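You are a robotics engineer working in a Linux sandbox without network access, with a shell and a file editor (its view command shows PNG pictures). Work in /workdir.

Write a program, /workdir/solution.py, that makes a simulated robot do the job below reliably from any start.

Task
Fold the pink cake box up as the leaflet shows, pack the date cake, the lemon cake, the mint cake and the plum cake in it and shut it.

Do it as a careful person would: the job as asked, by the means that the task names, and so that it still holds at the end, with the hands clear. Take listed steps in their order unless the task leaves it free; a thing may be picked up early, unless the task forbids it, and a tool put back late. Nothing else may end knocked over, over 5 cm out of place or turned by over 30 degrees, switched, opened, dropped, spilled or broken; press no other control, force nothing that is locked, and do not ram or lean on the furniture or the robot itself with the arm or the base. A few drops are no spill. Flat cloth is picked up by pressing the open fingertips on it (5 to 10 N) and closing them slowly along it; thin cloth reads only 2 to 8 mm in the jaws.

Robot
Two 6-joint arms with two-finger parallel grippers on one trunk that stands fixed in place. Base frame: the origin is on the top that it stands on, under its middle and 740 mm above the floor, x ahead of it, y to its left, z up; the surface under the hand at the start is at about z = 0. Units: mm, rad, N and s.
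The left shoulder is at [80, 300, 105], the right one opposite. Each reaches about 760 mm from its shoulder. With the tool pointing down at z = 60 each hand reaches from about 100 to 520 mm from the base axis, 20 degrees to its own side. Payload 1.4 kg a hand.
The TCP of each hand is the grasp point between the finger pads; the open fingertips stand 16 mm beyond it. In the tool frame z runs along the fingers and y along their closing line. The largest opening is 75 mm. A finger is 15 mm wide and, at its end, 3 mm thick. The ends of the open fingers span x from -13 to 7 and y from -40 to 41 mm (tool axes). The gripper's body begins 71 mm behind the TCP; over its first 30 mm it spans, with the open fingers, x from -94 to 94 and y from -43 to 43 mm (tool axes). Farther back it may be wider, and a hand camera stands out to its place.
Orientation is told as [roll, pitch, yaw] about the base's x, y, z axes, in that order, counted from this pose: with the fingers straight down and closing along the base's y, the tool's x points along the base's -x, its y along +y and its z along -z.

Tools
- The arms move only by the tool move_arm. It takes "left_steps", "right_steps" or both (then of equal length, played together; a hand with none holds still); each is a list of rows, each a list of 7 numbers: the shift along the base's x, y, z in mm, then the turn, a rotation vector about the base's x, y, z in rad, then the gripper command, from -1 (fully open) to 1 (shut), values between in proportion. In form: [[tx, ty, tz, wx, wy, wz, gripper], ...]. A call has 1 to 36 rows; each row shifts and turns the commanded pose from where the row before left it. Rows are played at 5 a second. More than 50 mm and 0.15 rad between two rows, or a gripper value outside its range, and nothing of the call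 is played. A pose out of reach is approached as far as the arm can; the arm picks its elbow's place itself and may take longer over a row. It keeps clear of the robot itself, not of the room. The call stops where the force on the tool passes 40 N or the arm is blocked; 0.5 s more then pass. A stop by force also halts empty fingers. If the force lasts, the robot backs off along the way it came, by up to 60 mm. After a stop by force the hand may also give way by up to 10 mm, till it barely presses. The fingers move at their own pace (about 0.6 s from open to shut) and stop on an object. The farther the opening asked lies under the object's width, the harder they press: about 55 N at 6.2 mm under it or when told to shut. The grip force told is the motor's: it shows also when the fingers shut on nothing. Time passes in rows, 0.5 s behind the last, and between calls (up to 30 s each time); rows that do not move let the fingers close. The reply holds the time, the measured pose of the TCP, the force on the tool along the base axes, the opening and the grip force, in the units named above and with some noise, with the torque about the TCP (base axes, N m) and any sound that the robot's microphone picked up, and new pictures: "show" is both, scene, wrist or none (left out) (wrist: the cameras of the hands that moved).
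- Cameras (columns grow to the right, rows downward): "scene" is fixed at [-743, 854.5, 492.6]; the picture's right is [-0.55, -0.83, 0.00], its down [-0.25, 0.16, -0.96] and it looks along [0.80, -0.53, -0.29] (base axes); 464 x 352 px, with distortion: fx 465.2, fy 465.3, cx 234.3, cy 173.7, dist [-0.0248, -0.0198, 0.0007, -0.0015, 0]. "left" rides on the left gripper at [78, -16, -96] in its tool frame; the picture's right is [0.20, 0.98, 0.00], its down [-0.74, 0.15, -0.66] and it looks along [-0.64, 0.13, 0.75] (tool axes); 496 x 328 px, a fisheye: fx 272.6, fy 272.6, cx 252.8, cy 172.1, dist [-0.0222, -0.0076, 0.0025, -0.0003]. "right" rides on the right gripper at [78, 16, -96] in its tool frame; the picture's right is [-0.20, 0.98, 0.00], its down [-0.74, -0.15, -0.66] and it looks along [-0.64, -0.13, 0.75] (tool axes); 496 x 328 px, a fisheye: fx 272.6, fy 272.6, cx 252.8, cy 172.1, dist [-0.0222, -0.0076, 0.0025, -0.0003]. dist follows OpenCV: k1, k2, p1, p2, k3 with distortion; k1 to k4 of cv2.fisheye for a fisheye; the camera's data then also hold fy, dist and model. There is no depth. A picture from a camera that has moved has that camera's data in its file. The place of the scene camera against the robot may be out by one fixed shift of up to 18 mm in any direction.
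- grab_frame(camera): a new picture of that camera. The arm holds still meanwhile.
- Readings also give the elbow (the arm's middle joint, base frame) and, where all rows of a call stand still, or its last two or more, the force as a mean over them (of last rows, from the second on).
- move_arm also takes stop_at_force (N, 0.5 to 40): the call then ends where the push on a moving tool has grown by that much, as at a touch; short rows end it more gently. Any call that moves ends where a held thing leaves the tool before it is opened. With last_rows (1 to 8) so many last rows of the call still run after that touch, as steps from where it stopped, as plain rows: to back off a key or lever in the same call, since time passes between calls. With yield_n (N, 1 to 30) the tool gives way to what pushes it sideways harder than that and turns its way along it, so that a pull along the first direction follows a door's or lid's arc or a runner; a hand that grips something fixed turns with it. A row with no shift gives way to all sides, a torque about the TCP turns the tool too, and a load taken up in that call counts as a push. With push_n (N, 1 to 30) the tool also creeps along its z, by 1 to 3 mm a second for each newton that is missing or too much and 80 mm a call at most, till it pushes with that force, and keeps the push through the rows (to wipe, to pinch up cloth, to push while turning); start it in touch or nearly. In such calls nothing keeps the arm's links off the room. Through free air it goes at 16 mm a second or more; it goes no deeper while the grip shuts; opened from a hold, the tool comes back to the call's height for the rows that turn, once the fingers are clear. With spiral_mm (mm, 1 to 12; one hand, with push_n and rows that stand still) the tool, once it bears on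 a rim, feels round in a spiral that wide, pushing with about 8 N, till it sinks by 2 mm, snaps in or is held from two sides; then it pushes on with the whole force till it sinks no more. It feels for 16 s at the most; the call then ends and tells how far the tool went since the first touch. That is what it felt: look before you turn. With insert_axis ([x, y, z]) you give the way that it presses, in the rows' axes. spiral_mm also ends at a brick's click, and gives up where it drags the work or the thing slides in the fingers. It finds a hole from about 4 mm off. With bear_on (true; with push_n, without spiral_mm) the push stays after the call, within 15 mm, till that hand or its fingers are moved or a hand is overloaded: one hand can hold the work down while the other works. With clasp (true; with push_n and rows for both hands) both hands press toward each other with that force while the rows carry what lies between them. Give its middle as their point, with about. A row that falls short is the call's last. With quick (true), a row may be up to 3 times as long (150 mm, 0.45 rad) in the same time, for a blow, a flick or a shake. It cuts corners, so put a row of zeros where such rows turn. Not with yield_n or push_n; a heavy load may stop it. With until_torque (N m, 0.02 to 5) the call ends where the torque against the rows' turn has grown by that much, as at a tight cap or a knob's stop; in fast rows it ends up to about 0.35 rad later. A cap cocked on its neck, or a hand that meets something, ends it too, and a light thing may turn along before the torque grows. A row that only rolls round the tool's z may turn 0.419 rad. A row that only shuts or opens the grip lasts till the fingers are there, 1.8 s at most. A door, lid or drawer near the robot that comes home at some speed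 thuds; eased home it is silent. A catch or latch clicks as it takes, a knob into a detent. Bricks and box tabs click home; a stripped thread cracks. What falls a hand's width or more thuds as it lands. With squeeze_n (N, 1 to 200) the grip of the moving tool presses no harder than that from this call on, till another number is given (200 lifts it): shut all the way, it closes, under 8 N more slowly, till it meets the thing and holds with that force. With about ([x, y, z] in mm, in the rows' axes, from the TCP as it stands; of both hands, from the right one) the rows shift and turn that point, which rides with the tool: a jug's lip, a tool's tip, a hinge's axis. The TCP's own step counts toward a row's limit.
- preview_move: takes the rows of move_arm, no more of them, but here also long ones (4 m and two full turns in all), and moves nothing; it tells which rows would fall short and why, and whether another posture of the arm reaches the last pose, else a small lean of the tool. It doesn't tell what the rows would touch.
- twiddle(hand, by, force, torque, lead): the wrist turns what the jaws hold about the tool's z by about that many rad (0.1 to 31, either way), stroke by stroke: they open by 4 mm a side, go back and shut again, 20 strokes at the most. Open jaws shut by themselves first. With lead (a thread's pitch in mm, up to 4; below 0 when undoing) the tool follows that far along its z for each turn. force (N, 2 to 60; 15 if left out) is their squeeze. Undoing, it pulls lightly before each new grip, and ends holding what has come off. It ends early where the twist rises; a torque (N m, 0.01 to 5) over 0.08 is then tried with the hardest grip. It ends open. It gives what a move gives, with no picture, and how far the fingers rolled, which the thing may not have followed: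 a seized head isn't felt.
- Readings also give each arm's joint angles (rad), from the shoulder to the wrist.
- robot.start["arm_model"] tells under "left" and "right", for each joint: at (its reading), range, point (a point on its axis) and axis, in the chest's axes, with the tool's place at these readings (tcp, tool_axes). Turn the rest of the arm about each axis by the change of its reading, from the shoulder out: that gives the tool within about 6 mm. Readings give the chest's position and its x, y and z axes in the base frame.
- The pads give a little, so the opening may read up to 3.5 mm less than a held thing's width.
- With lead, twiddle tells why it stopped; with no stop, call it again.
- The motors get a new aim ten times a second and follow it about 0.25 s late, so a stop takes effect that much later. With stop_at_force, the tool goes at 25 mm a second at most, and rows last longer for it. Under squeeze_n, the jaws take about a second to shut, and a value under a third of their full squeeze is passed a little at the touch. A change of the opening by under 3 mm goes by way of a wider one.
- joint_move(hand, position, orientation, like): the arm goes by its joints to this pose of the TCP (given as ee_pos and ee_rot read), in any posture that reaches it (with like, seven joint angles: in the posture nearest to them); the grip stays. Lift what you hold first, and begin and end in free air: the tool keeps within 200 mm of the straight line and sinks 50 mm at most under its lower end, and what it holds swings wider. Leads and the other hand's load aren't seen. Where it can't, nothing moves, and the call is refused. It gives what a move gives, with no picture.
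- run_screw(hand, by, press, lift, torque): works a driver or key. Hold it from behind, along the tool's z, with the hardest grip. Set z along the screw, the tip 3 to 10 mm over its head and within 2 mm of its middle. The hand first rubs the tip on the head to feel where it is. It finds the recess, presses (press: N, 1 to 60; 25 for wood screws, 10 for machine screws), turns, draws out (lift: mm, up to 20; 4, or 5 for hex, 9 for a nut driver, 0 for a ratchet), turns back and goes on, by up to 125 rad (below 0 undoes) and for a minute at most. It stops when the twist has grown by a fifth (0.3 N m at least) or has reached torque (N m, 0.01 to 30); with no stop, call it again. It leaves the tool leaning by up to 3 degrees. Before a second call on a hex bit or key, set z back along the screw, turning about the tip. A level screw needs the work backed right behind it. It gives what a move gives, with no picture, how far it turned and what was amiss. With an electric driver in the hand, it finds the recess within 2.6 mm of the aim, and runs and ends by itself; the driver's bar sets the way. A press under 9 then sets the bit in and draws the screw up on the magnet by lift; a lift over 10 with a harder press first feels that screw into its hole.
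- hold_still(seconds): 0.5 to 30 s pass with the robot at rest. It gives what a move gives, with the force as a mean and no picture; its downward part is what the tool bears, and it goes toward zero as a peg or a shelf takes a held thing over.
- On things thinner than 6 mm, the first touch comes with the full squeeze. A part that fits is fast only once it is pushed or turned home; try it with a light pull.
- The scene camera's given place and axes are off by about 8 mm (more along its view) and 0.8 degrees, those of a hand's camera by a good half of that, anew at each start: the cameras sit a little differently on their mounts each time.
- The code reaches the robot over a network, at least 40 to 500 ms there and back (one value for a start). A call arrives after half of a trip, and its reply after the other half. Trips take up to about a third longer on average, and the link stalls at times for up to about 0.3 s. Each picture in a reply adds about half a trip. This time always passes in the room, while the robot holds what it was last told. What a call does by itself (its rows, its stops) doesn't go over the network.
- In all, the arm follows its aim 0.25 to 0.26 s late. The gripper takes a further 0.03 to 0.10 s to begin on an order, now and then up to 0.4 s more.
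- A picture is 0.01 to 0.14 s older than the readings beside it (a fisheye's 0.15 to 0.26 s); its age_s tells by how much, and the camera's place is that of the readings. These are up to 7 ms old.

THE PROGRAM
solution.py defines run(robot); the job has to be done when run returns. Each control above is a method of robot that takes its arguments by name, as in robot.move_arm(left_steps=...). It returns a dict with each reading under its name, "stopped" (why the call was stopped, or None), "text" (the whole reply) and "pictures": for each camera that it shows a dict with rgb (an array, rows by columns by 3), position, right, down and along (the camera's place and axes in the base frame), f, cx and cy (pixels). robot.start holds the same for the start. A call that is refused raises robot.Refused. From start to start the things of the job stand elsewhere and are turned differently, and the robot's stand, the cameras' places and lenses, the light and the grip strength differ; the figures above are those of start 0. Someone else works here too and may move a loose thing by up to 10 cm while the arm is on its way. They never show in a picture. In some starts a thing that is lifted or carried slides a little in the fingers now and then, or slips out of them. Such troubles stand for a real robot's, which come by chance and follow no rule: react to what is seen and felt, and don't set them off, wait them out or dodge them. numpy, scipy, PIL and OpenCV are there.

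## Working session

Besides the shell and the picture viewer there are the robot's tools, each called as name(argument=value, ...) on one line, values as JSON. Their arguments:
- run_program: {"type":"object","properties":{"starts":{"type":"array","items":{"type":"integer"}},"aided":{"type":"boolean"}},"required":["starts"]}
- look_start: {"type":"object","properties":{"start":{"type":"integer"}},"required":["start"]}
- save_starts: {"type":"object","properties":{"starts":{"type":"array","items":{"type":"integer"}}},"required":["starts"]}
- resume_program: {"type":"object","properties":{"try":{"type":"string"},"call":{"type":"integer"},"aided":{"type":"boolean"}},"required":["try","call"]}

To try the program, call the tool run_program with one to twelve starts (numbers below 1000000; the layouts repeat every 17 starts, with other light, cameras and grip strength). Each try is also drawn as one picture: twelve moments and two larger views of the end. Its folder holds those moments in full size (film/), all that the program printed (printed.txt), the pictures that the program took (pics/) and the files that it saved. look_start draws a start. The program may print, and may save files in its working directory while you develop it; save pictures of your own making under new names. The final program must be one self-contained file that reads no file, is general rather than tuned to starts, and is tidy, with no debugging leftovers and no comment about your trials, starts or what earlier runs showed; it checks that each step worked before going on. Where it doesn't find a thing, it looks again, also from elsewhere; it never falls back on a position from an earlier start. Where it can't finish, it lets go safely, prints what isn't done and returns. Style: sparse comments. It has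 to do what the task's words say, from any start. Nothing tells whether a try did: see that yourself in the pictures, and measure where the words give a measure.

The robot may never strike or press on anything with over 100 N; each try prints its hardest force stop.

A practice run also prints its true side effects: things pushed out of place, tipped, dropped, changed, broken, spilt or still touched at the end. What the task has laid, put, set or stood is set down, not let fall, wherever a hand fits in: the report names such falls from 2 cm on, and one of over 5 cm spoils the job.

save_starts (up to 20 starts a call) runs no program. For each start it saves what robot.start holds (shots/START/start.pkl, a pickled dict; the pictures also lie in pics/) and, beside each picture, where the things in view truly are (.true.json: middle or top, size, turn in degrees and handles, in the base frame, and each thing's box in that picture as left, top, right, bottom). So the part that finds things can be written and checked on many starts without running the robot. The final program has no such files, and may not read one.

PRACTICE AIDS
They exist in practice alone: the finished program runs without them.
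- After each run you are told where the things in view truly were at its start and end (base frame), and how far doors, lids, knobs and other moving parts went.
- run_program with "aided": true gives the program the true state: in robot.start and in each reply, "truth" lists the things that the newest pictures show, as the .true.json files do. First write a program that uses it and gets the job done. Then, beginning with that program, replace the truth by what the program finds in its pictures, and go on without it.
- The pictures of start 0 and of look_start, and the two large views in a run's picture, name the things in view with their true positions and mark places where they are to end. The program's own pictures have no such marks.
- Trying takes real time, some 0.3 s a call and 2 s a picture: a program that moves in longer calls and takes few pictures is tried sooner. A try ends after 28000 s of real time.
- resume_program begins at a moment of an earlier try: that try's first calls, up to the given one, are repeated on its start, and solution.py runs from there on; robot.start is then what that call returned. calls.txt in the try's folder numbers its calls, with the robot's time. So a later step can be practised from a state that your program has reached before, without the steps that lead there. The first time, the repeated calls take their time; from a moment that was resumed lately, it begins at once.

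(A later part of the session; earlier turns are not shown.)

```bash
cd /workdir && cat src/room.py src/see.py
```

```text
# Spheres that cover the hand (x, y, z, radius in the tool's frame; last column: which finger it rides on)
HAND_SPHERES = np.array(
    [(x, f * y, z, r, f) for f in (1, -1) for x, y, z, r in (
        (0, 2, 11, 5), (-7, 3, -1, 11), (-4, 6, -20, 11), (-28, 5, -22, 12), (-4, 9, -44, 14), (-54, 10, -51, 19))]
    + [(x, y, -80, 26, 0) for x in (-12, -72) for y in (-22, 22)]
    + [(-44, 0, -125, 38, 0), (20, 0, -108, 12, 0), (48, 0, -102, 14, 0)], float)
ARM_RADII = vec(34, 34, 36, 49, 42, 32, 32, 42, 42, 43)
RADII = np.r_[HAND_SPHERES[:, 3], 19, ARM_RADII]
FINGERS = 12


def hand_spheres(T, opening, sign=0):
    local = np.vstack([HAND_SPHERES, (78, -16 * sign, -96, 0, 0)])
    local = local[:, :3] + Y * local[:, 4:] * np.asarray(opening, float)[..., None, None] / 2
    return local @ np.swapaxes(T[..., :3, :3], -1, -2) + T[..., None, :3, 3]


def spheres(side, q, opening):
    """Middles of the spheres that cover an arm; the first FINGERS of them are the fingers."""
    T, points, axes = forward(side, q)
    _, shoulder, elbow, wrist, hand, _ = np.moveaxis(points, -2, 0)
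    fore = (wrist - elbow) / np.hypot(FORE, FORE_RISE)
    knee = elbow + 60 * fore + 45 * np.cross(fore, axes[..., 1, :])
    links = ([shoulder + s * (elbow - shoulder) for s in (0.3, 0.52, 0.74, 1)] + [knee + s * (wrist - knee) for s in (0, 0.35, 0.65, 1)]
             + [hand, hand + 68 * SIGN[side] * axes[..., 4, :]])
    return np.concatenate([hand_spheres(T, opening, SIGN[side]), np.stack(links, -2)], -2)


def from_segment(p, a, b):
    s = np.clip(dot(p - a, b - a) / dot(b - a, b - a), 0, 1)
    return norm(p - a - s[..., None] * (b - a))


def from_block(p, low, high):
    d = np.maximum(low - p, p - high)
    return norm(np.maximum(d, 0)) + np.minimum(d.max(-1), 0)


def from_stand(p):
    """Distance from the mast and the arms' feet."""
    parts = [from_segment(p, vec(0, 0, 0), vec(0, 0, 45)) - 46, from_segment(p, vec(0, 0, 60), vec(-230, 0, 700)) - 26]
    return np.min(parts + [from_segment(p, foot * (1, 1, 0), foot) - 46 for foot in FOOT.values()], 0)


STAND_BALLS = np.vstack([np.linspace((0, 0, 0, 46), (0, 0, 40, 40), 3), np.linspace((0, 0, 60, 26), (-115, 0, 380, 26), 10)]
                        + [np.linspace((*foot[:2], 0, 55), (*foot, 50), 3) for foot in FOOT.values()])


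def from_body(p):
    """Distance from the zone round the stand that the robot keeps its hands out of."""
    p = np.stack([p[..., 0], np.abs(p[..., 1]), p[..., 2]], -1)
    return np.min([from_segment(p, vec(0, 0, 0), vec(0, 0, 45)) - 54, from_segment(p, vec(0, 0, 60), vec(-230, 0, 700)) - 36,
                   from_segment(p, vec(60, 300, 0), vec(60, 300, 100)) - 71, from_block(p, vec(-140, 195, 0), vec(94, 405, 43)) - 8], 0)


LEAFLET = vec(210, 96.5, 265)
RIDGE = 48.0


def from_leaflet(p, T):
    x, y, z = np.moveaxis(apply(inv(T), p), -1, 0)
    section, ridge = np.stack([y, z], -1), vec(RIDGE, LEAFLET[2] + 15)
    d = np.minimum(*(from_segment(section, vec(s * LEAFLET[1], 0), ridge) for s in (1, -1)))
    d = np.where(z < np.interp(y, [-LEAFLET[1], RIDGE, LEAFLET[1]], [0, ridge[1], 0]), -d, d)
    d = np.stack([d, np.abs(x) - LEAFLET[0]], -1)
    return norm(np.maximum(d, 0)) + np.minimum(d.max(-1), 0)


def from_panels(p, angles, names):
    """Distance of points in the box's frame from the named panels."""
    frames = panel_frames(angles)
    d = np.full(p.shape[:-1], np.inf)
    for name in names:
        outline = np.array(PANELS[name][3])
        d = np.minimum(d, from_block(apply(inv(frames[name]), p), vec(*outline.min(0), 0), vec(*outline.max(0), CARD)))
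    return d


def between_arms(a, b):
    return (norm(a[..., :, None, :] - b[..., None, :, :]) - RADII[:, None] - RADII).min((-1, -2))


BOARD = vec(85, 85, 31)
CORNERS = np.array([(1, 1, 0), (-1, 1, 0), (-1, -1, 0), (1, -1, 0)], float)


class Room:
    """What stands on the table. The table itself is taken to reach only as far as things stand on it."""

    def __init__(self, leaflet, board, belief):
        self.leaflet, self.board, self.belief, blank = leaflet, board, belief, belief.box(belief.x)[0]
        feet = [foot + 55 * CORNERS for foot in (*FOOT.values(), 0 * X)]
        ground = np.vstack([apply(leaflet, CORNERS * LEAFLET), apply(board, CORNERS * BOARD), *feet])
        self.table, self.air = (ConvexHull(np.r_[ground, apply(blank, CORNERS * size)][:, :2]).equations for size in (130, 230))

    @staticmethod
    def beyond(p, edges):
        return (p[..., :2] @ edges[:, :2].T + edges[:, 2]).max(-1)

    def from_board(self, p, top=31):
        return from_block(apply(inv(self.board), p), -BOARD, vec(*BOARD[:2], top))

    def for_arm(self, P, busy=True):
        """Least clearance of an arm's spheres; busy fingers may touch the table and the board."""
        d = np.minimum(from_leaflet(P, self.leaflet) - 8, 55 - self.beyond(P, self.air))
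        d[..., :-10] = np.minimum(d[..., :-10], from_body(P[..., :-10, :]))
        d[..., -7:] = np.minimum(d[..., -7:], from_stand(P[..., -7:, :]))
        low = np.minimum(P[..., 2], self.from_board(P, 9 if busy else 31))
        if busy:
            low[..., :FINGERS] = np.inf
        return (np.minimum(d, low) - RADII).min(-1)

    def for_box(self, B, points):
        """Least clearance of the box; flat card slides under the stand and may overhang a little."""
        p = apply(B, points)
        d = np.minimum(np.minimum(from_leaflet(p, self.leaflet) - 4, self.from_board(p)), 70 - self.beyond(p, self.table))
        return np.minimum(d, np.where(points[:, 2] > 5, from_stand(p), np.inf)).min(-1)


NAMES = list(PANELS)
CARRIES = np.eye(len(NAMES), dtype=bool)
for _k, _name in enumerate(NAMES[1:], 1):
    CARRIES[:, _k] |= CARRIES[:, NAMES.index(PANELS[_name][0])]
BORDERS = np.array([np.resize(ConvexHull(outline).equations, (8, 3)) for *_, outline in PANELS.values()])
HINGE_POINTS = np.array([(*point, CARD / 2, 1) for _, point, _, _ in PANELS.values()])
HINGE_AXES = np.array([(out[1], -out[0], 0, 0) for _, _, out, _ in PANELS.values()], float)


def outline_samples(step=7):
    """Points along the panels' outlines: panel, place, outward direction and the panel that joins there (-1 at a cut edge)."""
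    rows = []
    for k, (*_, outline) in enumerate(PANELS.values()):
        hull = ConvexHull(outline)
        for (a, b), normal in zip(hull.points[hull.simplices], hull.equations[:, :2]):
            n = int(norm(b - a) / step) + 1
            for p in a + (np.arange(n)[:, None] + 0.5) / n * (b - a):
                gaps = (BORDERS @ vec(*p + 0.5 * normal, 1)).max(-1)
                tab = 4 * (p[0] > 185 and 29 < abs(p[1]) < 61)
                rows.append((k, (p[0] + tab, p[1], 0), (*normal, 0), gaps.argmin() if gaps.min() < 0 else -1))
    return [np.array(column) for column in zip(*rows)]


OWNER, SPOT, OUTWARD, JOINED = outline_samples()


def crossings(frames, eye, points, margin):
    """For each panel, how far (mm) behind each point the line of sight passes through it; nan if it does not."""
    R, origin = frames[:, :3, :3], frames[:, None, :3, 3]
    c, d = (eye - origin) @ R, (points - eye) @ R
    t = (CARD / 2 - c[..., 2]) / (d[..., 2] + 1e-9)
    slant = np.minimum(np.abs((d[..., :2] / (d[..., 2:] + 1e-9)) @ BORDERS[..., :2].transpose(0, 2, 1)), 12)
    gap = (c + t[..., None] * d)[..., :2] @ BORDERS[..., :2].transpose(0, 2, 1) + BORDERS[:, None, :, 2] - margin * slant
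    return np.where((gap.max(-1) < margin) & (t > 0), (t - 1) * norm(points - eye), np.nan)


class Edges:
    """The outline points that a camera at pose C can see."""

    def __init__(self, sight, C, B, angles):
        self.frames = B @ np.array(list(panel_frames(angles).values())[1:])
        R, origin, eye, cut = self.frames[OWNER, :3, :3], self.frames[OWNER, :3, 3], C[:3, 3], JOINED < 0
        up, out = R[:, :, 2], dot(R, OUTWARD[:, None])
        inner = (dot(eye - origin, up) > CARD / 2)[:, None]
        p = dot(R, SPOT[:, None]) + origin + inner * CARD * (up - ~cut[:, None] * out / 2)
        across = (1 - 2 * inner) * CARD * up
        uv, ahead, beyond, under = sight.view.project(np.array([p, p + np.cross(up, out), p + out, p + across]), C)
        normal, bare = (ahead - uv)[:, ::-1] * (1, -1), cut & (dot(eye - p, out) > 0) & (p[:, 2] > 7)
        normal *= (np.sign(dot(normal, np.where(bare[:, None], under, beyond) - uv)) / (norm(normal) + 1e-9))[:, None]
        broad, strip = dot(normal, beyond - uv) > 0.12, bare & (dot(normal, under - uv) > 1.8)
        fold = dot(up, self.frames[JOINED, :3, 2]) < 0.8
        keep = np.flatnonzero(sight.shows(uv, norm(p - eye)) & (broad | strip) & (cut | fold))
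        other = np.arange(len(NAMES))[:, None] != OWNER
        keep = keep[~((crossings(self.frames, eye, (p - 2.5 * out * ~strip[:, None])[keep], 1.2) < -0.5) & other[:, keep]).any(0)]
        past = p + np.where(strip[:, None], 1.7 * across, 3.5 * out)
        backed = ((crossings(self.frames, eye, past[keep], 0.8) > -9) & other[:, keep]).any(0)
        near, far = backed | broad[keep], keep[backed & strip[keep]]
        self.sure = np.r_[(~backed | strip[keep])[near], strip[far]]
        near = keep[near]
        self.owner, self.weight = OWNER[np.r_[near, far]], np.minimum(norm(ahead - uv), 1)[np.r_[near, far]]
        self.p, self.uv, self.normal = np.r_[p[near], (p + across)[far]], np.r_[uv[near], under[far]], np.r_[normal[near], -normal[far]]


# A finger's outline in the tool's frame, y counted from its pad: the edges that the camera sees, then its root and rail
FINGER = np.array([(5.8, 0, 16), (6.6, 2.6, 16), (6.6, 7.4, -11.3), (6.8, 22.2, -47), (-59.7, 2.9, -45), (-4, -0.7, 16), (7, 24, -59), (-70, 24, -60), (-70, 2, -60)])
RAIL = np.array([(-27, y, -63) for y in range(-90, 91, 30)] + [(-27, y, -110) for y in range(90, -91, -30)], float)


def finger_outlines(opening):
    return [(FINGER + Y * opening / 2) * (1, f, 1) for f in (1, -1)]


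def camera_seat(views, mount):
    """Where a hand's camera truly sits, told by its open fingers, and how plainly they show."""
    grey = cv2.GaussianBlur(np.mean([view.rgb.mean(-1) for view in views], 0).astype(np.float32), (0, 0), 0.8)
    lines = [(F[k], F[k + 1], f, n) for F, f in zip(finger_outlines(WIDE), (1, -1)) for k, n in ((0, 3), (1, 9), (2, 8), (4, 8))]
    p = np.vstack([np.linspace(a, b, n + 2)[1:-1] for a, b, _, n in lines])
    along = np.vstack([np.tile(f * unit(b - a), (n, 1)) for a, b, f, n in lines])
    normal = (views[0].project(p + along, mount) - views[0].project(p, mount))[:, ::-1] * (1, -1)

    def contrast(x, width):
        uv = views[0].project(p + x[:, None, :3] + np.cross(x[:, None, 3:], p), mount)
        outer, inner = (sample(grey, uv + s * (1.5 + 5 * width) * normal / norm(normal)[:, None]) for s in (1, -1))
        return np.tanh((outer - inner) / grey.mean() * 1.5).mean(-1) - 15 * dot(x[:, 3:], x[:, 3:])

    x, plain = climb(contrast, np.zeros(6), (5, 4, 7, 0.006, 0.006, 0.006), 10, 2000, 30)
    return inv(pose(x[:3], rot(x[3:]))) @ mount, plain


class Sight:
    """A hand camera's picture made ready for finding things: its pinkness, and how far it sees past the robot."""

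    def __init__(self, view, side, q, seat, opening, balls):
        self.view, self.side, self.q, self.seat = view, side, q, seat
        self.rgb = cv2.GaussianBlur(view.rgb.astype(np.float32), (0, 0), 1.0)
        self.pink = np.log(self.rgb + 6) @ np.float32([1, -1.6, 0.6])
        rays = view.rays(np.stack(np.meshgrid(np.arange(2, view.w + 2, 4), np.arange(2, view.h + 2, 4)), -1))
        ahead = rays @ balls[:, :3].T
        hit = (ahead > 0) & (dot(balls[:, :3], balls[:, :3]) - ahead ** 2 < (balls[:, 3] + 3) ** 2)
        self.range = np.where(hit, ahead - balls[:, 3], 1e4).min(-1).astype(np.float32)
        for points in *finger_outlines(opening), RAIL:
            hull = cv2.convexHull(np.round(view.project(points, seat) / 4 - 0.5).astype(np.int32))
            cv2.polylines(cv2.fillConvexPoly(self.range, hull, 0), [hull], True, 0, 2)

    def shows(self, uv, distance):
        u, v = np.moveaxis(np.clip(uv, 0, (self.view.w - 1, self.view.h - 1)).astype(int) // 4, -1, 0)
        return self.view.inside(uv, 4) & (self.range[v, u] > distance)

    def offsets(self, edges, reach):
        """How far along its normal each outline point finds its edge, and how plain (0 to 1) that is."""
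        steps = np.arange(-reach - 3, reach + 4.0)
        line = edges.uv[:, None] + steps[:, None] * edges.normal[:, None]
        aside = edges.normal[:, None, ::-1] * (1.5, -1.5)
        level = sum(sample(self.pink, line + s * aside) for s in (-1, 0, 1)) / 3
        drop = (level[:, :-4] + level[:, 1:-3] - level[:, 3:-1] - level[:, 4:]) / 2
        drop = np.where(edges.sure[:, None], drop, np.abs(drop))
        peak = (drop[:, 1:-1] >= np.maximum(drop[:, :-2], drop[:, 2:])) & self.shows(line[:, 3:-3], 1)
        plain = peak * np.clip((drop[:, 1:-1] - 0.04) / 0.08, 0, 1)
        i, k = np.arange(len(line)), ((plain + peak * drop[:, 1:-1]) / (1 + (steps[3:-3] / reach) ** 2)).argmax(1)
        a, b, c = drop[i, k], drop[i, k + 1], drop[i, k + 2]
        return steps[k + 3] + np.clip(0.5 * (c - a) / np.maximum(2 * b - a - c, 1e-4), -1, 1), plain[i, k]


CREASES = slice(3, 2 + len(NAMES))
JOINTS = {side: slice(CREASES.stop + 12 * i, CREASES.stop + 12 * (i + 1)) for i, side in enumerate(SIGN)}
FOUND = 0.62
JOINT_OFFSET, JOINT_PLAY = vec(0.7, 1.4, 1.4, 2.2, 1.8, 1.8), vec(0.2, 0.12, 0.15, 0.25, 0.25, 0.3)


class Belief:
    """A Kalman filter over the box's place, its creases' angles and each arm's lasting and passing joint offsets (mm, degrees)."""

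    def __init__(self):
        self.x = np.zeros(JOINTS['right'].stop)
        self.P = np.diag(np.r_[40, 40, 10, np.full(len(NAMES) - 1, 0.3), np.tile(np.r_[JOINT_OFFSET, JOINT_PLAY], 2)] ** 2)
        self.postures, self.fixed = dict.fromkeys(SIGN, np.zeros(6)), set(NAMES)

    @staticmethod
    def box(x):
        return flat(x[0], x[1], x[2] * DEG), dict(zip(NAMES, np.r_[0, x[CREASES]]))

    def offsets(self, side, x=None):
        return (self.x if x is None else x)[JOINTS[side]].reshape(2, 6).sum(0) * DEG

    def doubt(self, name):
        return np.sqrt(np.diag(self.P)[2 + NAMES.index(name)])

    def expect(self, name, angle, doubt):
        (self.fixed.add if doubt < 1 else self.fixed.discard)(name)
        k = 2 + NAMES.index(name)
        self.P[k] = self.P[:, k] = 0
        self.x[k], self.P[k, k] = angle, doubt ** 2

    def stir(self, shift, B=None, creases=0.0):
        self.P[:3, :3] += np.diag(vec(shift, shift, shift / 3) ** 2)
        self.P[CREASES, CREASES] += np.diag([(creases * (name not in self.fixed)) ** 2 for name in NAMES[1:]])
        if B is not None:
            self.x[:3] = B[0, 3], B[1, 3], heading(B) / DEG

    def touch(self, side, q, tip, height):
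        """A fingertip that was believed at tip is known to be at this height."""
        self.moved(side, q)
        J = np.zeros(len(self.x))
        J[JOINTS[side]] = np.tile(jacobian(side, q, tip)[:, 2] * DEG, 2)
        gain = self.P @ J / (J @ self.P @ J + 0.5)
        self.x, self.P = self.x + gain * (height - tip[2]), self.P - np.outer(gain, J @ self.P)

    def moved(self, side, q):
        play = np.arange(len(self.x))[JOINTS[side]][6:]
        fade = np.ones(len(self.x))
        fade[play] = 0.7 * np.exp(-norm(q - self.postures[side]))
        self.x, self.P, self.postures[side] = self.x * fade, self.P * fade * fade[:, None], q
        self.P[play, play] += (1 - fade[play] ** 2) * JOINT_PLAY ** 2

    def slopes(self, sight, x):
        """The edges in view, and how they move across the picture with each part of the state."""
        T, points, axes = forward(sight.side, sight.q + self.offsets(sight.side, x))
        edges = Edges(sight, T @ sight.seat, *self.box(x))
        slope = dot(sight.view.project(edges.p + 0.1 * np.eye(3)[:, None], T @ sight.seat) - edges.uv, edges.normal).T / 0.1
        points = np.vstack([dot(edges.frames, HINGE_POINTS[:, None])[:, :3], points])
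        axes = np.vstack([Z, dot(edges.frames, HINGE_AXES[:, None])[1:, :3], -axes])
        swing = (np.cross(edges.p, slope) @ axes.T + slope @ np.cross(points, axes).T) * DEG
        J = np.zeros((len(slope), len(x)))
        J[:, :CREASES.stop] = np.hstack([slope[:, :2], swing[:, :-6] * CARRIES.T[edges.owner]])
        J[:, JOINTS[sight.side]] = np.tile(swing[:, -6:], 2)
        return edges, J

    def haze(self, sight, names, P=None):
        """The doubt about the hand's place over the box and about the named creases; under 1 is good enough."""
        P = self.P if P is None else P
        tip, J = apply(forward(sight.side, sight.q)[0], TIP), np.zeros((3, len(self.x)))
        J[:, :3] = -np.column_stack([X, Y, np.cross(Z, tip - self.x[:3]) * DEG])
        J[:, JOINTS[sight.side]] = np.tile(jacobian(sight.side, sight.q, tip)[:, :3].T * DEG, 2)
        return np.sqrt(max([np.trace(J @ P @ J.T) / 16] + [np.diag(P)[2 + NAMES.index(name)] / 16 for name in names]))

    def promise(self, sight, names):
        edges, J = self.slopes(sight, self.x)
        return self.haze(sight, names, np.linalg.inv(np.linalg.inv(self.P) + J.T @ (J * 0.2 * (edges.weight * edges.sure)[:, None])))

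    def refine(self, sight, x, firmness, reaches):
        """Gauss-Newton from x: the state, its information, its score and the share of the sure outline that was found."""
        for reach in reaches:
            edges, J = self.slopes(sight, x)
            if len(J) < 4 or x[CREASES].max() > 140:
                return x, firmness, -99.0, 0.0
            miss, plain = sight.offsets(edges, reach)
            step = np.zeros(len(x))
            for scale in reach, reach / 2, reach / 3:
                w = plain * edges.weight * np.where(edges.sure, 0.5, 0.12) / (1 + ((miss - J @ step) / max(scale, 1.5)) ** 2) ** 2
                H = J.T @ (J * w[:, None]) + firmness
                step = np.linalg.solve(H, J.T @ (w * miss) - firmness @ (x - self.x))
            x = x + step
        found = plain * np.exp(-0.5 * (miss / 1.5) ** 2)
        score = np.where(edges.sure, 1.7 * found - 0.7, 0.6 * found - 0.15) @ edges.weight - (x - self.x) @ firmness @ (x - self.x) / 3
        return x, H, score, (found * edges.sure) @ edges.weight / (edges.sure @ edges.weight + 4)

    def update(self, sight):
        """Fits the box to a picture from many starts; returns the share of its outline that was found."""
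        self.moved(sight.side, sight.q)
        firmness, doubt, rng = np.linalg.inv(self.P), np.sqrt(np.diag(self.P)), np.random.default_rng(0)
        fits = [self.refine(sight, self.x, firmness, (20, 10, 5, 3))]
        for _ in range(1 + (doubt[CREASES].max() > 5)):
            starts = np.tile(max(fits, key=lambda fit: fit[2])[0], (int(min(4 + doubt[0] ** 2 / 12, 150)), 1))
            starts[:, :3] = self.x[:3] + rng.normal(size=(len(starts), 3)) * (doubt[:3] + (3, 3, 1))
            fits += [self.refine(sight, x, firmness, (30, 20, 10, 5, 3)) for x in starts]
            for k in np.flatnonzero(doubt[CREASES] > 5) + CREASES.start:
                best = max(fits, key=lambda fit: fit[2])[0]
                for angle in np.arange(max(self.x[k] - 3 * doubt[k], min(self.x[k] - 10, 0)), min(self.x[k] + 3 * doubt[k], 130), 9):
                    fits.append(self.refine(sight, np.r_[best[:k], angle, best[k + 1:]], firmness, (10, 5, 3)))
        scores = np.array([fit[2] for fit in fits])
        x, H, _, share = self.refine(sight, fits[scores.argmax()][0], firmness, (3, 3))
        if share >= FOUND:
            rivals = np.average([(fit[0] - x) ** 2 for fit in fits], 0, np.exp((scores - scores.max()) / 1.2))
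            self.x, self.P = x, np.linalg.inv(H) + np.diag(rivals * (np.arange(len(x)) < CREASES.stop))
        self.share = share
        return share
```

```bash
cd /workdir && cat src/plan.py src/cakes.py
```

```text
class Task:
    """A piece of work on the box: ways for the working hand to choose from, and spots where the other may hold it down."""

    def __init__(self, ways, states, spots=None, press=(0, 0, -12), spot_costs=0.0):
        self.ways, self.states, self.spots, self.press, self.spot_costs = ways, states, spots, vec(*press), spot_costs
        self.holds = None
        self.points = np.unique(np.vstack([rim_points(angles) for angles in states]), axis=0)


def ease(room, side, T, openings, forces):
    """How well (mm) an arm gets through rows of poses while it exerts the forces; its spheres, as they stand and as commanded."""
    q, reach = inverse(side, T)
    margin, P = 200 * reach.min(-1), np.zeros(T.shape[:-2] + (2, len(RADII), 3))
    ok = margin > 0
    if ok.any():
        q, T = q[ok], T[ok]
        tips = T[..., :3, 3] + T[..., :3, :3] @ TIP
        J = jacobian(side, q, tips)[..., :3]
        bend = dot(J, np.broadcast_to(forces, ok.shape + tips.shape[1:])[ok][..., None, :]) / STIFFNESS
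        real, commanded = spheres(side, q, openings), spheres(side, q + (1 + UNREAD_GIVE) * bend - room.belief.offsets(side), openings)
        P[ok] = np.stack([real, commanded], -3)
        spare = np.minimum(q + bend - Q_LO, Q_HI - q - bend).min(-1)
        margin[ok] = np.min([200 * reach[ok], 200 * spare + 15, 300 * (0.44 - np.hypot(bend[..., 1:4].sum(-1), bend[..., 4])),
                             3 * (98 - norm((J * bend[..., None]).sum(-2))), room.for_arm(real), (from_body(commanded[..., :-10, :]) - RADII[:-10]).min(-1) - 3,
                             np.where(tips[..., 2] < 10, 25 - room.beyond(tips, room.table), np.inf)], (0, -1))
    return margin, P


def way_ease(room, side, B, way):
    keys = way.keys()
    forces = np.array([w['force'] for w in keys.points])
    return ease(room, side, B[..., None, :, :] @ keys.poses(), keys.openings(), forces @ np.swapaxes(B[..., :3, :3], -1, -2))


def pointing(side, p, tilt, sway=0, roll=0):
    """Tool poses with the fingertip at points p, tilted away from the arm's foot and swayed sideways (degrees)."""
    out = p - FOOT[side]
    R = rot(-tilt * DEG * Y) @ rot(sway * DEG * X) @ rot(roll * DEG * Z) @ DOWN
    T = flat(p[..., 0], p[..., 1], np.arctan2(out[..., 1], out[..., 0])) @ pose(-R @ TIP, R)
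    T[..., 2, 3] += p[..., 2]
    return T


HOLDS = [(tilt, sway, roll) for tilt in (14, 27, 38, 0, -12) for sway in (0, 20, -20) for roll in (0, 80, -80)]
ENOUGH = 25.0


def best_hold(room, side, B, task, other):
    """The best pose in which an arm holds the box down beside the other arm's spheres."""
    T = np.concatenate([pointing(side, apply(B, task.spots), *hold) for hold in HOLDS]) if task.holds is None else B @ task.holds
    above = pose(60 * Z) @ T
    margin, P = ease(room, side, np.stack([T, above], 1), 0, vec(B[:3, :3] @ task.press, 0 * Z))
    ok = margin > 0
    if not ok.any():
        return margin.max(), None
    T, P, lifted, margin = T[ok], P[ok, 0], P[ok, 1, 0], margin[ok]
    margin = np.min([margin, between_arms(P[:, None], other).min((-1, -2)), between_arms(lifted, other[0, 0])], 0)
    local = apply(inv(B), P[:, 0])
    if task.holds is not None:
        return margin.max(), T[margin.argmax()]
    for angles in task.states:
        margin = np.minimum(margin, (from_panels(local, angles, raised_panels(angles)) - RADII).min(-1) + 8)
    awkward = np.concatenate([np.full(len(task.spots), ((tilt - 10) / 10) ** 2 + abs(sway) / 7 + abs(roll) / 50) + task.spot_costs
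                              for tilt, sway, roll in HOLDS])[ok]
    best = np.argmax(np.minimum(margin, ENOUGH) - awkward)
    return margin[best], T[best]


def options(room, B, task):
    """For each place of the box, the scores of all (side, way) pairs."""
    clear = room.for_box(B, task.points) + 8
    scores = np.full((len(B), 2, len(task.ways)), -np.inf)
    for i, side in enumerate(SIGN):
        limit = clear
        if task.spots is not None:
            far = norm((apply(B, task.spots) - FOOT[OTHER[side]])[..., :2])
            limit = np.minimum(clear, np.minimum(610 - far, far - 140).max(-1))
        ok = limit > 0
        for k, way in enumerate(task.ways):
            scores[ok, i, k] = np.minimum(np.minimum(way_ease(room, side, B[ok], way)[0], limit[ok]), ENOUGH) - way.cost
    return scores


class Plan:
    def __init__(self, score=-np.inf, B=None, side=None, way=None, hold=None):
        self.score, self.B, self.side, self.way, self.hold = score, B, side, way, hold


def plan_at(room, B, task, scores=None, floor=-10.0, tries=8):
    scores = options(room, B[None], task)[0] if scores is None else scores
    best = Plan()
    for index in np.argsort(-scores, None)[:tries]:
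        score, side, way = scores.flat[index], list(SIGN)[index // len(task.ways)], task.ways[index % len(task.ways)]
        if score <= max(best.score, floor, -way.cost):
            continue
        hold = None
        if task.spots is not None:
            margin, hold = best_hold(room, OTHER[side], B, task, way_ease(room, side, B[None], way)[1][0])
            score = min(score, margin - way.cost) if margin > 0 else -np.inf
        if score > best.score:
            best = Plan(score, B, side, way, hold)
    return best


def places_near(B, rng, turning, n=6000):
    """Other places for the box, the nearest first, and the effort to get there."""
    shift = rng.normal(size=(n, 3)) * (1, 1, 0.006 * turning) * rng.uniform(15, 130, (n, 1))
    effort = norm(shift[:, :2]) + 200 * np.abs(shift[:, 2])
    shift, pivot = shift[np.argsort(effort)], pose(-80 * X)
    return B @ pivot @ flat(*shift.T) @ inv(pivot), np.sort(effort)


def plan_elsewhere(room, B, task, rng, angles):
    places, effort = places_near(B, rng, max(angles['side+'], angles['side-']) > 55)
    ok = room.for_box(places, task.points) > 0
    places, toll = places[ok], effort[ok] / 25
    best, worth = Plan(), -np.inf
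    for i in range(0, len(places), 120):
        if worth > ENOUGH - 3 - toll[i] - i / 40:
            break
        scores = options(room, places[i:i + 120], task)
        hopes = scores.max((1, 2)) - toll[i:i + 120]
        for k in np.argsort(-hopes)[:5]:
            if hopes[k] > worth and plan_slide(room, B, places[i + k], angles).way:
                plan = plan_at(room, places[i + k], task, scores[k], worth + toll[i + k], 3)
                if plan.score - toll[i + k] > worth:
                    best, worth = plan, plan.score - toll[i + k]
    return best


def slide_path(B0, B1, spot):
    a, b, turn = apply(B0, spot), apply(B1, spot), wrap(heading(B1) - heading(B0))
    s = np.linspace(0, 1, int(norm(b - a) / 25 + abs(turn) / 0.12) + 2)
    return flat(*(a + s[:, None] * (b - a)).T[:2], heading(B0) + s * turn) @ pose(-spot * (1, 1, 0))


DRAG = 10.0


def drag_holds(B, side, angles):
    """Tool poses in the box's frame from which it can be slid: jaws on a raised side, or else fingertips on a flat panel."""
    grips = [pose(crease(name, along)[:3, 3] + 27 * Z, crease(name)[:3, :3] @ lean(t, flip, pitch)) @ pose(-TIP)
             for name in ('side+', 'side-') if angles[name] > 55
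             for along, (t, pitch), flip in product((0, -35, 35), ((4, 0), (4, -20), (4, 20), (4, -38)), (0, 1))]
    if grips:
        return np.array(grips), True
    spots = apply(B, [(x, y, CARD) for x in (40, 0, -40, -180, -216, -255) for y in (0, 35, -35)])
    return inv(B) @ np.concatenate([pointing(side, spots, tilt) for tilt in (14, 27, 0)]), False


def plan_slide(room, B0, B1, angles):
    """An arm and its way to slide the box from one place to another."""
    path, best = slide_path(B0, B1, -40 * X), Plan()
    clear = room.for_box(path, rim_points(angles))
    if clear.min() < min(clear[0], 4) - 2:
        return best
    for side in SIGN:
        local, gripped = drag_holds(path[len(path) // 2], side, angles)
        T = np.concatenate([path @ local[:, None], pose(60 * Z) @ path[[0, -1]] @ local[:, None]], 1)
        margin, P = ease(room, side, T, 50, -DRAG * Z * (not gripped))
        others = [name for name in raised_panels(angles) if not (gripped and ('side' in name or 'ear' in name and angles[name] < 20))]
        margin = np.minimum(margin, (from_panels(apply(inv(B0), P[:, 0, 0]), angles, others) - RADII).min(-1) + 4)
        scores = np.minimum(margin, ENOUGH) - 10 * (1 + local[:, 2, 2])
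        k = scores.argmax()
        if margin[k] > 3 and scores[k] > best.score:
            tips = T[k, :-2, :3, 3] + T[k, :-2, :3, :3] @ TIP
            way = Way(T[k, 0, :3, :3], 50).to(tips[0] + 60 * Z).to(tips[0] + 15 * Z)
            if gripped:
                way.to(tips[0], speed=10).to(opening=12).to(opening=3, shut=True).to().to()
                for tip, R in zip(tips, T[k, :, :3, :3]):
                    way.to(tip + 2 * Z, R=R, speed=12)
                way.to(tips[-1]).to().to(opening=50, shut=False).to()
            else:
                pull = 0.6 * DRAG * unit(tips[-1] - tips[0])
                way.to(tips[0], -DRAG * Z, speed=6)
                for tip, R in zip(tips[1:], T[k, 1:, :3, :3]):
                    way.to(tip, pull - DRAG * Z, R=R, speed=12)
                way.to(force=pull - DRAG * Z).to(force=-DRAG * Z).to()
            best = Plan(scores[k], B1, side, way.to(tips[-1] + 60 * Z, speed=30))
    return best


def find_route(clearance, start, goal, rng):
    """Postures that lead from start to goal in straight joint moves, as clear of things as can be."""
    def judge(routes):
        s = np.linspace(0, 1, 11)[:, None]
        q = routes[:, :-1, None] + s * (routes[:, 1:, None] - routes[:, :-1, None])
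        q = q.reshape(len(routes), -1, 6)
        away = [norm((q - end) * JOINT_SWEEP) for end in (start, goal)]
        need = np.minimum(np.minimum(ends[0] + 0.12 * away[0], ends[1] + 0.12 * away[1]) - 3, ENOUGH)
        return np.maximum(need - clearance(q), 0).max(-1), norm(np.diff(routes, axis=1) * JOINT_SWEEP).sum(-1)

    ends = clearance(np.array([start, goal]))
    best = np.linspace(start, goal, 5)
    lack = judge(best[None])[0][0]
    if lack <= 0:
        return [goal], 0
    for spread in 0.25, 0.6, 0.9, 0.4, 0.25, 0.15, 0.08, 0.05:
        noise = rng.normal(size=(70, 5, 6)) * rng.uniform(0, 1, (70, 5, 1)) + rng.normal(size=(70, 1, 6))
        noise[0] = noise[:, 0] = noise[:, -1] = 0
        routes = best + noise * spread * rng.uniform(0.2, 1, (70, 1, 1)) * (0.5, 0.8, 0.8, 0.8, 0.4, 0.5)
        routes[:, 1:-1] = np.clip(routes[:, 1:-1], ROUTE_LO, ROUTE_HI)
        lacks, lengths = judge(routes)
        k = np.argmin(60 * lacks + lengths)
        best, lack = routes[k], lacks[k]
    return list(best[1:]), lack


JOINT_SWEEP = vec(350, 350, 350, 220, 160, 70)
ROUTE_LO, ROUTE_HI = vec(-2.4, -0.9, 0.55, -0.6, 0.6, -2.0), vec(2.4, 1.6, 2.9, 1.5, 2.55, 2.0)


CAKE = vec(26, 26, 22)
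SLOTS = np.array([pose((x - 3, y, CARD)) for x in (34, -34) for y in (34, -34)])
TILTS = vec(0, 12, 22, 30, 36, 41, 46, 50)
GRASPS = np.array([[flat(0, 0, k * np.pi / 2) @ pose((np.interp(tilt, (0, 36, 50), (0, 5, 0)), 0, np.interp(tilt, (0, 36, 50), (7, 10, 13))), rot(-tilt * DEG * Y) @ DOWN) @ pose(-TIP)
                    for k in range(4)] for tilt in TILTS])


def from_cakes(p, cakes):
    return np.min([from_block(apply(inv(C), p), -CAKE, CAKE) for C in cakes], 0)


def best_grasps(room, side, places, others):
    """For each place of a cake and each tilt: how easy the best grasp is, and the tool's pose in it."""
    B, angles = room.belief.box(room.belief.x)
    T = places[:, None, None] @ GRASPS
    margin, P = ease(room, side, np.stack([T, pose(62 * Z) @ T], -3), 56, 0 * Z)
    P = P[..., 0, :, :]
    gaps = np.minimum(from_panels(apply(inv(B), P), angles, raised_panels(angles)), from_cakes(P, others)) - RADII
    gaps[..., :FINGERS] += 18
    margin = np.minimum(np.minimum(margin, gaps.min((-1, -2))), ENOUGH)
    return margin.max(-1), np.take_along_axis(T, margin.argmax(-1)[..., None, None, None], 2)[:, :, 0]


def free_spots(room, others):
    """Places on the table where a cake can be set down for a new grasp."""
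    B, angles = room.belief.box(room.belief.x)
    spots = B @ np.array([pose((x, y, 0)) for x in range(-240, 241, 30) for y in range(-240, 241, 30)])
    p = spots[:, :3, 3]
    gaps = [from_panels(apply(inv(B), p), angles, PANELS), from_cakes(p, others), room.from_board(p), from_body(p), 25 - room.beyond(p, room.table)]
    return spots[np.min(gaps, 0) > 55]


def plan_carry(room, C, places, others, worth=0.0):
    """The arm, the place and the two tool poses with which a cake is best carried to one of the places; None if there are none."""
    best, top = None, -np.inf
    for side in SIGN:
        (here, picks), (there, drops) = (best_grasps(room, side, spots, others) for spots in (C[None], places))
        margin = np.minimum(here, there)
        scores = np.where(margin > 2, np.minimum(margin, 18) - TILTS / 10 + np.reshape(worth, (-1, 1)), -np.inf)
        k, tilt = np.unravel_index(scores.argmax(), scores.shape)
        if scores[k, tilt] > top:
            best, top = (side, places[k], picks[0, tilt], drops[k, tilt]), scores[k, tilt]
    return best


def plan_pull(room, C, others):
    """An arm and its way to draw a far cake nearer with the fingertips on its top."""
    side = min(SIGN, key=lambda side: norm(C[:3, 3] - FOOT[side]))
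    top, home = apply(C, CAKE * Z), unit((FOOT[side] - C[:3, 3]) * (1, 1, 0))
    goal = apply(room.board, np.clip(apply(inv(room.board), top + 95 * home), -58, 58))
    best = Plan()
    for tilt, roll in product((40, 50, 58, 64, 70), (0, 40, -40, 80, -80)):
        first, last = (pointing(side, p + 12 * home + 3 * Z, tilt, 0, roll) for p in (top, goal))
        way = Way(first[:3, :3]).to(apply(first, TIP) + 45 * Z).to(apply(first, TIP), speed=8).to(force=-5 * Z).to(force=-5 * Z)
        way.to(apply(last, TIP), 2 * home - 5 * Z, R=last[:3, :3]).to(force=-5 * Z).to().to(apply(last, TIP) + 45 * Z, speed=20)
        margin, P = way_ease(room, side, np.eye(4)[None], way)
        score = min(margin[0], 18, (from_cakes(P[0, :, 0], others) - RADII)[:, FINGERS:].min()) - tilt / 10 - abs(roll) / 40
        if score > best.score:
            best = Plan(score, C, side, way.offered((tilt, roll)))
    return best
```

```bash
cd /workdir && cat src/ways.py
```

```text
SPRING, TORQUE = 2.6, 190.0
# name: width, middle along the crease, push on its edge (N)
FLAPS = {'side+': (48, 0, 14.5), 'side-': (48, 0, 14.5), 'front': (99, 0, 10), 'wing+': (38.5, -14, 14.5), 'wing-': (38.5, 14, 14.5), 'tuck': (40, 0, 14.5)}


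def lean(t, flip, pitch=0):
    """In a crease's frame: the jaws close across the crease, the fingers point inward by t and toward the camera's side by pitch."""
    return rot(-t * DEG * X) @ rot(np.pi * flip * Z) @ rot(pitch * DEG * Y) @ DOWN


def arc(a):
    return vec(0, np.cos(a * DEG), np.sin(a * DEG)), vec(0, -np.sin(a * DEG), np.cos(a * DEG))


def corner_drop(pitch):
    return 5.4 * abs(np.sin(pitch * DEG))


def half_tip(R, direction):
    return np.abs(direction @ R) @ (5.4, 2, 0)


EDGE_TURNS = [(lean(t, flip, pitch), cost + (t != -7) * 2) for t, flip in product((-7, -2, -13), (0, 1))
              for pitch, cost in ((0, 0), (-15, 0), (-30, 2), (12, 1), (25, 5))]


def nudge_way(w, R, push):
    """The shut fingers come down on the table beside a flat panel; then their overhanging flank presses on its edge."""
    low = half_tip(R, Z) * Z
    down = Way(R).to((0, w + 15, 70)).to((0, w + 15, 20)).to((w + 14) * Y + low, -2 * Z, speed=6)
    return down, down[-1:].to(w * Y + low, (0, -3, -2), speed=8).to((w + 3) * Y + low, (0, -push / 2, -2)).to(force=(0, -push, -2))[1:]


def pry_way(w, R, push):
    """Friction takes the edge up with the rising fingers until the push on it makes the crease give."""
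    foot = vec(0, w + 3, half_tip(R, Z))
    if w > 60:
        way = Way(R).to(foot + 0.7 * w * Z, -push * Y, speed=3).to((0, 10, 0.75 * w), -3 * Y, speed=12).to(force=-3 * Y).to(force=-3 * Y)
    else:
        way = Way(R).to(foot + 0.4 * w * Z, -push * Y, speed=2.5).to(foot + 0.58 * w * Z, -push * Y, speed=1.5).to(force=-push * Y).to(force=-push * Y)
    return way.to((0, w, 0.7 * w), speed=30).to((0, w + 15, 70))


def sweep_way(w, R, start, top):
    """The shut fingers wedge under a raised panel, push it past upright and press it down, stage by stage; then they let it rise."""
    def behind(a, strain):
        out, up = arc(max(a, 85))
        p = w * arc(a)[0] - (13 + max(70 - a, 0) / 8) * out - (1.5 + half_tip(R, up)) * up + 1.5 * Z
        return np.maximum(p, (0, -w, 2 + half_tip(R, Z))), min(SPRING * strain, TORQUE) * w / 48 / (w - 13) * up

    first = behind(start, 0)[0] + 14 * Y
    stages, back = [Way(R).to(first * Y + (w + 20) * Z).to(first, speed=20), Way(R), Way(R)], Way(R)
    for way, low, high in zip(stages, (start, 100, 50 + top / 2), (100, 50 + top / 2, top)):
        for a in np.linspace(low, high, int((high - low) / 14) + 2)[1:]:
            way.to(*behind(a, a - start), speed=10)
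    for strain in 45, 30, 15, 0:
        back.to(*behind(top - 64 + strain, strain), speed=15)
    return stages, back.to((0, 24, w + 25), speed=30)


def spots_on(name, inset=16, step=24):
    corners = np.array(PANELS[name][3])
    low, high = corners.min(0) + inset, corners.max(0) - inset
    xs, ys = (np.linspace(a, b, int((b - a) / step) + 1) for a, b in zip(low, high))
    return np.array([(x, y, CARD) for x in xs for y in ys])


def flap_spots(name, asides):
    spots = np.array([(aside, -inward, CARD) for aside in asides for inward in (25, 45, 65, 85, 105)])
    return apply(crease(name, FLAPS[name][1]), spots), np.abs(spots[:, 0]) / 15


def pry_task(name, angles):
    w, middle, push = FLAPS[name]
    H = crease(name, middle)
    ways = [joined(*nudge_way(w, R, share * push), pry_way(w, R, share * push)).placed(H).offered((R, share * push), cost + 30 * (1 - share))
            for R, cost in EDGE_TURNS for share in (1, 0.85)]
    spots, costs = flap_spots(name, [0])
    return Task(clear_ways(ways, angles, carried(name)), [dict(angles, **{name: 45})], spots, push * (0.45 * H[:3, 1] - 1.3 * Z), costs)


def sweep_task(name, angles, top):
    w, middle, _ = FLAPS[name]
    H = crease(name, middle)
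    ways = []
    for t, pitch, roll in product((15, 30), (0, 20, -20), (0, 90, 180)):
        R = rot(-t * DEG * X) @ rot(pitch * DEG * Y) @ rot(roll * DEG * Z) @ DOWN
        ways.append(joined(*sweep_way(w, R, angles[name], top)[0]).placed(H).offered(R, abs(pitch) / 10 + (roll != 90) * (45 - t) / 10))
    spots, costs = flap_spots(name, range(-50, 51, 25))
    return Task(clear_ways(ways, angles, carried(name)), [dict(angles, **{name: a}) for a in (45, 90, top)], spots, 2 * H[:3, 1] - 14 * Z, costs)


def clear_ways(ways, angles, touched):
    """Those ways that keep the hand off the raised panels that it is not to touch."""
    names, kept = [name for name in raised_panels(angles) if name not in touched], []
    for way in ways:
        gap = (from_panels(hand_spheres(way.poses(), way.openings()), angles, names) - RADII[:-10]).min()
        if gap > -2:
            kept.append(way.offered(way.style, way.cost + max(8 - gap, 0)))
    return kept


def ear_way(name, flip, start, top):
    """The jaws take an ear from above and turn it, which leaves its side upright; then they lead it back and let go."""
    def turn(way, first, last, upright=86):
        for a in np.linspace(first, last, int(abs(last - first) / 14) + 2):
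            T = panel_frames({name: a, PANELS[name][0]: upright})[name] @ grip
            way.to(T[:3, 3], R=T[:3, :3], speed=10)
        return way

    (x, y), out = PANELS[name][1:3]
    grip = pose((x + 38 * out[0], np.sign(y) * 110, CARD / 2), frame(-np.sign(y) * Y, (1 - 2 * flip) * Z))
    there = turn(Way(None, 3).to(shut=True), start, top + 3)[1:]
    back = turn(there[-1:], top, max(top - 60, top / 2), 89)[1:]
    first = there.points[0]
    way = Way(first['R'], 56).to(first['p'] + 55 * Z).to(first['p'], speed=15).to(opening=3).to(shut=True).to().to().to()
    return joined(way, there), back.to(opening=30, shut=False).to().to(back.last['p'] + 55 * Z, speed=20)


EAR_BEND = {'f': 150, 'b': 160}


def ear_task(name, angles):
    now, goal = angles[name], EAR_BEND[name[0]]
    styles = [(flip, now + ahead, top) for flip, ahead, top in product((0, 1), (0, 10 + 12 * (now > 30)), (goal, 125, 100, 75, 50)) if top > 2 * now + 40 or top == goal]
    ways = [joined(*ear_way(name, *style)).offered(style, (style[2] < goal) * (9 - style[2] / 30) + (style[1] - now) / 12) for style in styles]
    spots = np.vstack([spots_on(panel, 22, 30) for panel in ('base', 'lid', 'back', 'front', 'inner') if panel not in raised_panels(angles)])
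    lever = norm(spots - vec(*PANELS[name][1], CARD))
    return Task(clear_ways(ways, angles, (name, 'side' + name[-1])), [angles, dict(angles, **{name: 140})], spots[lever > 100], -14 * Z)


def front_edge(front, bend):
    """The inner wall's edge in the front crease's frame."""
    return 1.5 * Z + 47.5 * arc(front)[0] + 7.5 * arc(front + min(bend, 95))[0] + 44 * arc(front + bend)[0]


def crimp_way(flip, pitch, front, depth=24):
    """The jaws draw the inner wall upright, take it and lead it outward, which breaks the crease of the wall's top."""
    def held(a, tilt, pull):
        p = front_edge(a, 90 + tilt - a) - depth * arc(90 + tilt)[0] + corner_drop(pitch) * Z
        return way.to(p, -pull * arc(a)[1] - 2 * max(pull, 0) * arc(a)[0], R=lean(-tilt, flip, pitch), speed=10)

    first = front_edge(front, 0) + 14 * Y - 18 * Z
    way = Way(lean(0, flip, pitch), 62, 1 - 2 * flip).to(first + 50 * Z).to(first, speed=20)
    for a in range(int(front) + 10, 65, 15):
        way.to(front_edge(a, 14) - 20 * Z, -2 * Y, speed=12)
    held(76, 0, -3).to(force=-2 * Y, opening=3).to(force=-2 * Y, shut=True).to().to()
    for step in (62, 3, 3), (48, 6, 4), (34, 8, 5), (34, 8, 5), (34, 8, 5), (48, -6, 0):
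        held(*step)
    return way.to().to(finger=0, opening=40, shut=False).to().to(way.last['p'] + 50 * Z, speed=25)


def roll_way(flip, pitch, front, bend, depth=24):
    """The inner finger leads the inner wall over and presses it down on the ears."""
    def behind(front, bend):
        out, up = arc(max(front + bend, 85))
        return np.maximum(front_edge(front, bend) - depth * out - 2 * up + 3 * Y + low, (0, -99, 6))

    low = corner_drop(pitch) * Z
    first = behind(front, bend) + 16 * Y
    way = Way(lean(15, flip, pitch), 50, 2 * flip - 1).to(first + 45 * Z).to(first, speed=20)
    for a in np.linspace(front, 86, 4)[1:]:
        way.to(behind(a, bend + 0.3 * (a - front)), -2 * Y, speed=12)
    for y, z, pull, press, opening, t in (-25, 61, -2, 2, 46, 12), (-24, 52, -1, 6, 38, 6), (-16, 50, 2, 8, 34, 4):
        way.to(vec(0, y, z) + low, (0, pull, -press), R=lean(t, flip, pitch), opening=opening, speed=6)
    return way


def fork_way(flip, pitch):
    """The half open jaws go down over both walls as far as the floor."""
    way = Way(lean(0, flip, pitch), 30, 2 * flip - 1).to((0, -28, 53), (0, -2, -3), speed=6).to((0, -27, 46), -12 * Z)
    return way.to((0, -24, 8), -7 * Z, opening=27).to((0, -23, 6), -7 * Z)


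def pinch_way(flip, pitch):
    """The jaws close the double wall; then, with a light grip, they stroke the tabs into their slots; then they press the ridge."""
    R, floor = lean(0, flip, pitch), vec(0, -4, 4 + corner_drop(pitch))
    close = Way(R, 27).to(floor + vec(0, -7, 11)).to().to(floor + 11 * Z, shut=True, opening=9, speed=4).to().to()
    stroke = close[-1:].to().to(floor, -14 * Z, speed=3).to(force=-14 * Z)
    leave = Way(R, 30).to(floor, -6 * Z).to(force=-3 * Z).to(floor + 75 * Z, speed=20)
    return close, stroke, leave


def seat_way(R, opening=0):
    top = vec(0, -5, 50)
    way = Way(R, opening).to(top + 35 * Z).to(top + 8 * Z).to(top, -4 * Z, speed=5)
    return way.to(force=-24 * Z).to(force=-24 * Z).to().to(top + 35 * Z, speed=20)


def seat_task(angles):
    turns = [(rot(t * DEG * X) @ rot(pitch * DEG * Y) @ rot(roll * DEG * Z) @ DOWN, (abs(t) + abs(pitch)) / 6) for t, pitch, roll in product((0, 12, -12), (0, 15, -15), (90, 270))]
    return Task([seat_way(R).placed(crease('front')).offered(R, cost) for R, cost in turns], [angles])


def front_task(make, angles):
    H = crease('front')
    ways = [make(flip, pitch).placed(H).offered((flip, pitch), abs(pitch + 10) / 10)
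            for flip in (0, 1) for pitch in (0, 15, 30, -15, -30)]
    spots = np.vstack([spots_on('base', 30, 22), spots_on('lid', 30, 30)])
    return Task(clear_ways(ways, angles, ('front', 'top', 'inner', 'fear+', 'fear-')), [angles, dict(angles, front=90, top=90, inner=0)],
                spots, 2 * X - 16 * Z, np.abs(spots[:, 1]) / 20 + np.clip(-spots[:, 0], 0, 90) / 15)


def wall_grip(name, along, t, flip, pitch):
    """The fingertips' pose when the jaws hold a raised wall from above."""
    return crease(name, along) @ pose((0, -4 * (name == 'front'), 25), lean(t, flip, pitch))


def tilt_way(grip, top):
    """The jaws take a wall and tilt the tray about the back wall's crease, which breaks it; then they set the tray down."""
    def turn(way, first, last):
        for a in np.linspace(first, last, 7):
            T = turn_about(vec(-86.5, 0, 1.5), -a * DEG * Y) @ grip
            way.to(T[:3, 3], R=rot(-min(a / 4, 3) * DEG * Y) @ T[:3, :3], speed=12)
        return way

    tip = grip[:3, 3]
    there = turn(Way(grip[:3, :3], 50).to(tip + 55 * Z).to(tip, speed=12).to(opening=12).to(shut=True).to().to().to(), 0, top)
    return there, turn(there[-1:], top, 0).to().to(opening=50, shut=False).to().to(tip + 55 * Z, speed=20)


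def tilt_task(angles):
    places = ('front', 0), ('side+', -35), ('side-', 35)
    styles = [(wall_grip(*place, 0, flip, pitch), top) for place, flip, pitch, top in product(places, (0, 1), (0, 20, -20), (62, 50))]
    ways = [joined(*tilt_way(*style)).offered(style, (62 - style[1]) / 3) for style in styles]
    return Task(ways, [angles])


def push_way(style, lid, first, last, force=0.0):
    """The shut fingers go along behind the lid while its angle and the back wall's together go from first to last."""
    (bearing, tilts, roll), way = style, Way()
    for total in np.linspace(first, last, int(abs(last - first) / 10) + 2):
        F = panel_frames({'back': min(total - lid, 90), 'lid': max(total - 90, lid)})['lid']
        R = rot(bearing * DEG * Z) @ rot(-np.interp(total, (45, 160), tilts) * DEG * Y) @ rot(roll * DEG * Z) @ DOWN
        p = apply(F, vec(np.interp(total, (115, 160), (-268, -220)), np.interp(total, (40, 90), (-45, -15)) * np.sin(bearing * DEG), 0))
        sunk = half_tip(R, F[:3, 2]) + 35 * max(0.1 - R[:, 2] @ F[:3, 2], 0)
        way.to(p - sunk * F[:3, 2], force * F[:3, 2], R=R, speed=15)
    return way


def reach_behind(style, angles, last):
    way = push_way(style, angles['lid'], angles['back'] + angles['lid'] - 6, last, 0.8)
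    first = way.points[0]
    return joined(Way(first['R']).to(first['p'] - 60 * first['R'][:, 2]), way)


def raise_way(style, angles):
    back = push_way(style, angles['lid'], 120, 45)
    return reach_behind(style, angles, 120), back.to(back.last['p'] - 40 * back.last['R'][:, 2])


PUSHES = list(product((0, 30, -30, 55, -55, 80, -80), ((70, 45), (65, 20), (40, 15)), (0, 90, -90)))


def raise_task(angles):
    ways = [joined(*raise_way(style, angles)).offered(style, abs(style[0]) / 25) for style in PUSHES]
    spots = spots_on('base', 30, 22)
    return Task(ways, [angles, dict(angles, back=60), dict(angles, back=90), dict(angles, back=90, lid=30)], spots[spots[:, 0] < 50], -12 * Z)


def guide_way(R, lid, tuck):
    """The fingertips push the tuck flap in above the front wall and go down with it."""
    def against(lid, angle):
        F = panel_frames({'back': 90, 'lid': lid, 'tuck': angle})['tuck']
        return apply(F, vec(-322, -15 * R[1, 2], -half_tip(R, F[:3, 2]))), (angle > tuck) * (40 + SPRING * (angle - tuck)) / 25 * F[:3, 2]

    first = against(lid, tuck)[0]
    return Way(R).to(first + 40 * X).to(first + 8 * X).to(*against(lid, 102), speed=4).to(*against(80, 102))


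def shut_task(angles):
    ways = [reach_behind(style, angles, 180).to(force=-8 * Z).offered(style, abs(style[0]) / 25) for style in PUSHES]
    task = Task(ways, [angles, dict(angles, back=90)], vec(70, 0, 60)[None], -3 * X)
    turns = [rot(t * DEG * Y) @ rot(pitch * DEG * X) @ rot(roll * DEG * Z) @ DOWN
             for (t, roll), pitch in product(((18, 0), (28, 0), (30, 90), (30, -90), (42, 90), (42, -90)), (0, 25, -25, 45, -45))]
    task.holds = np.array([pose((68 + half_tip(R, X), -15 * R[1, 2], 57 + half_tip(R, Z)), R) @ pose(-TIP) for R in turns])
    return task
```

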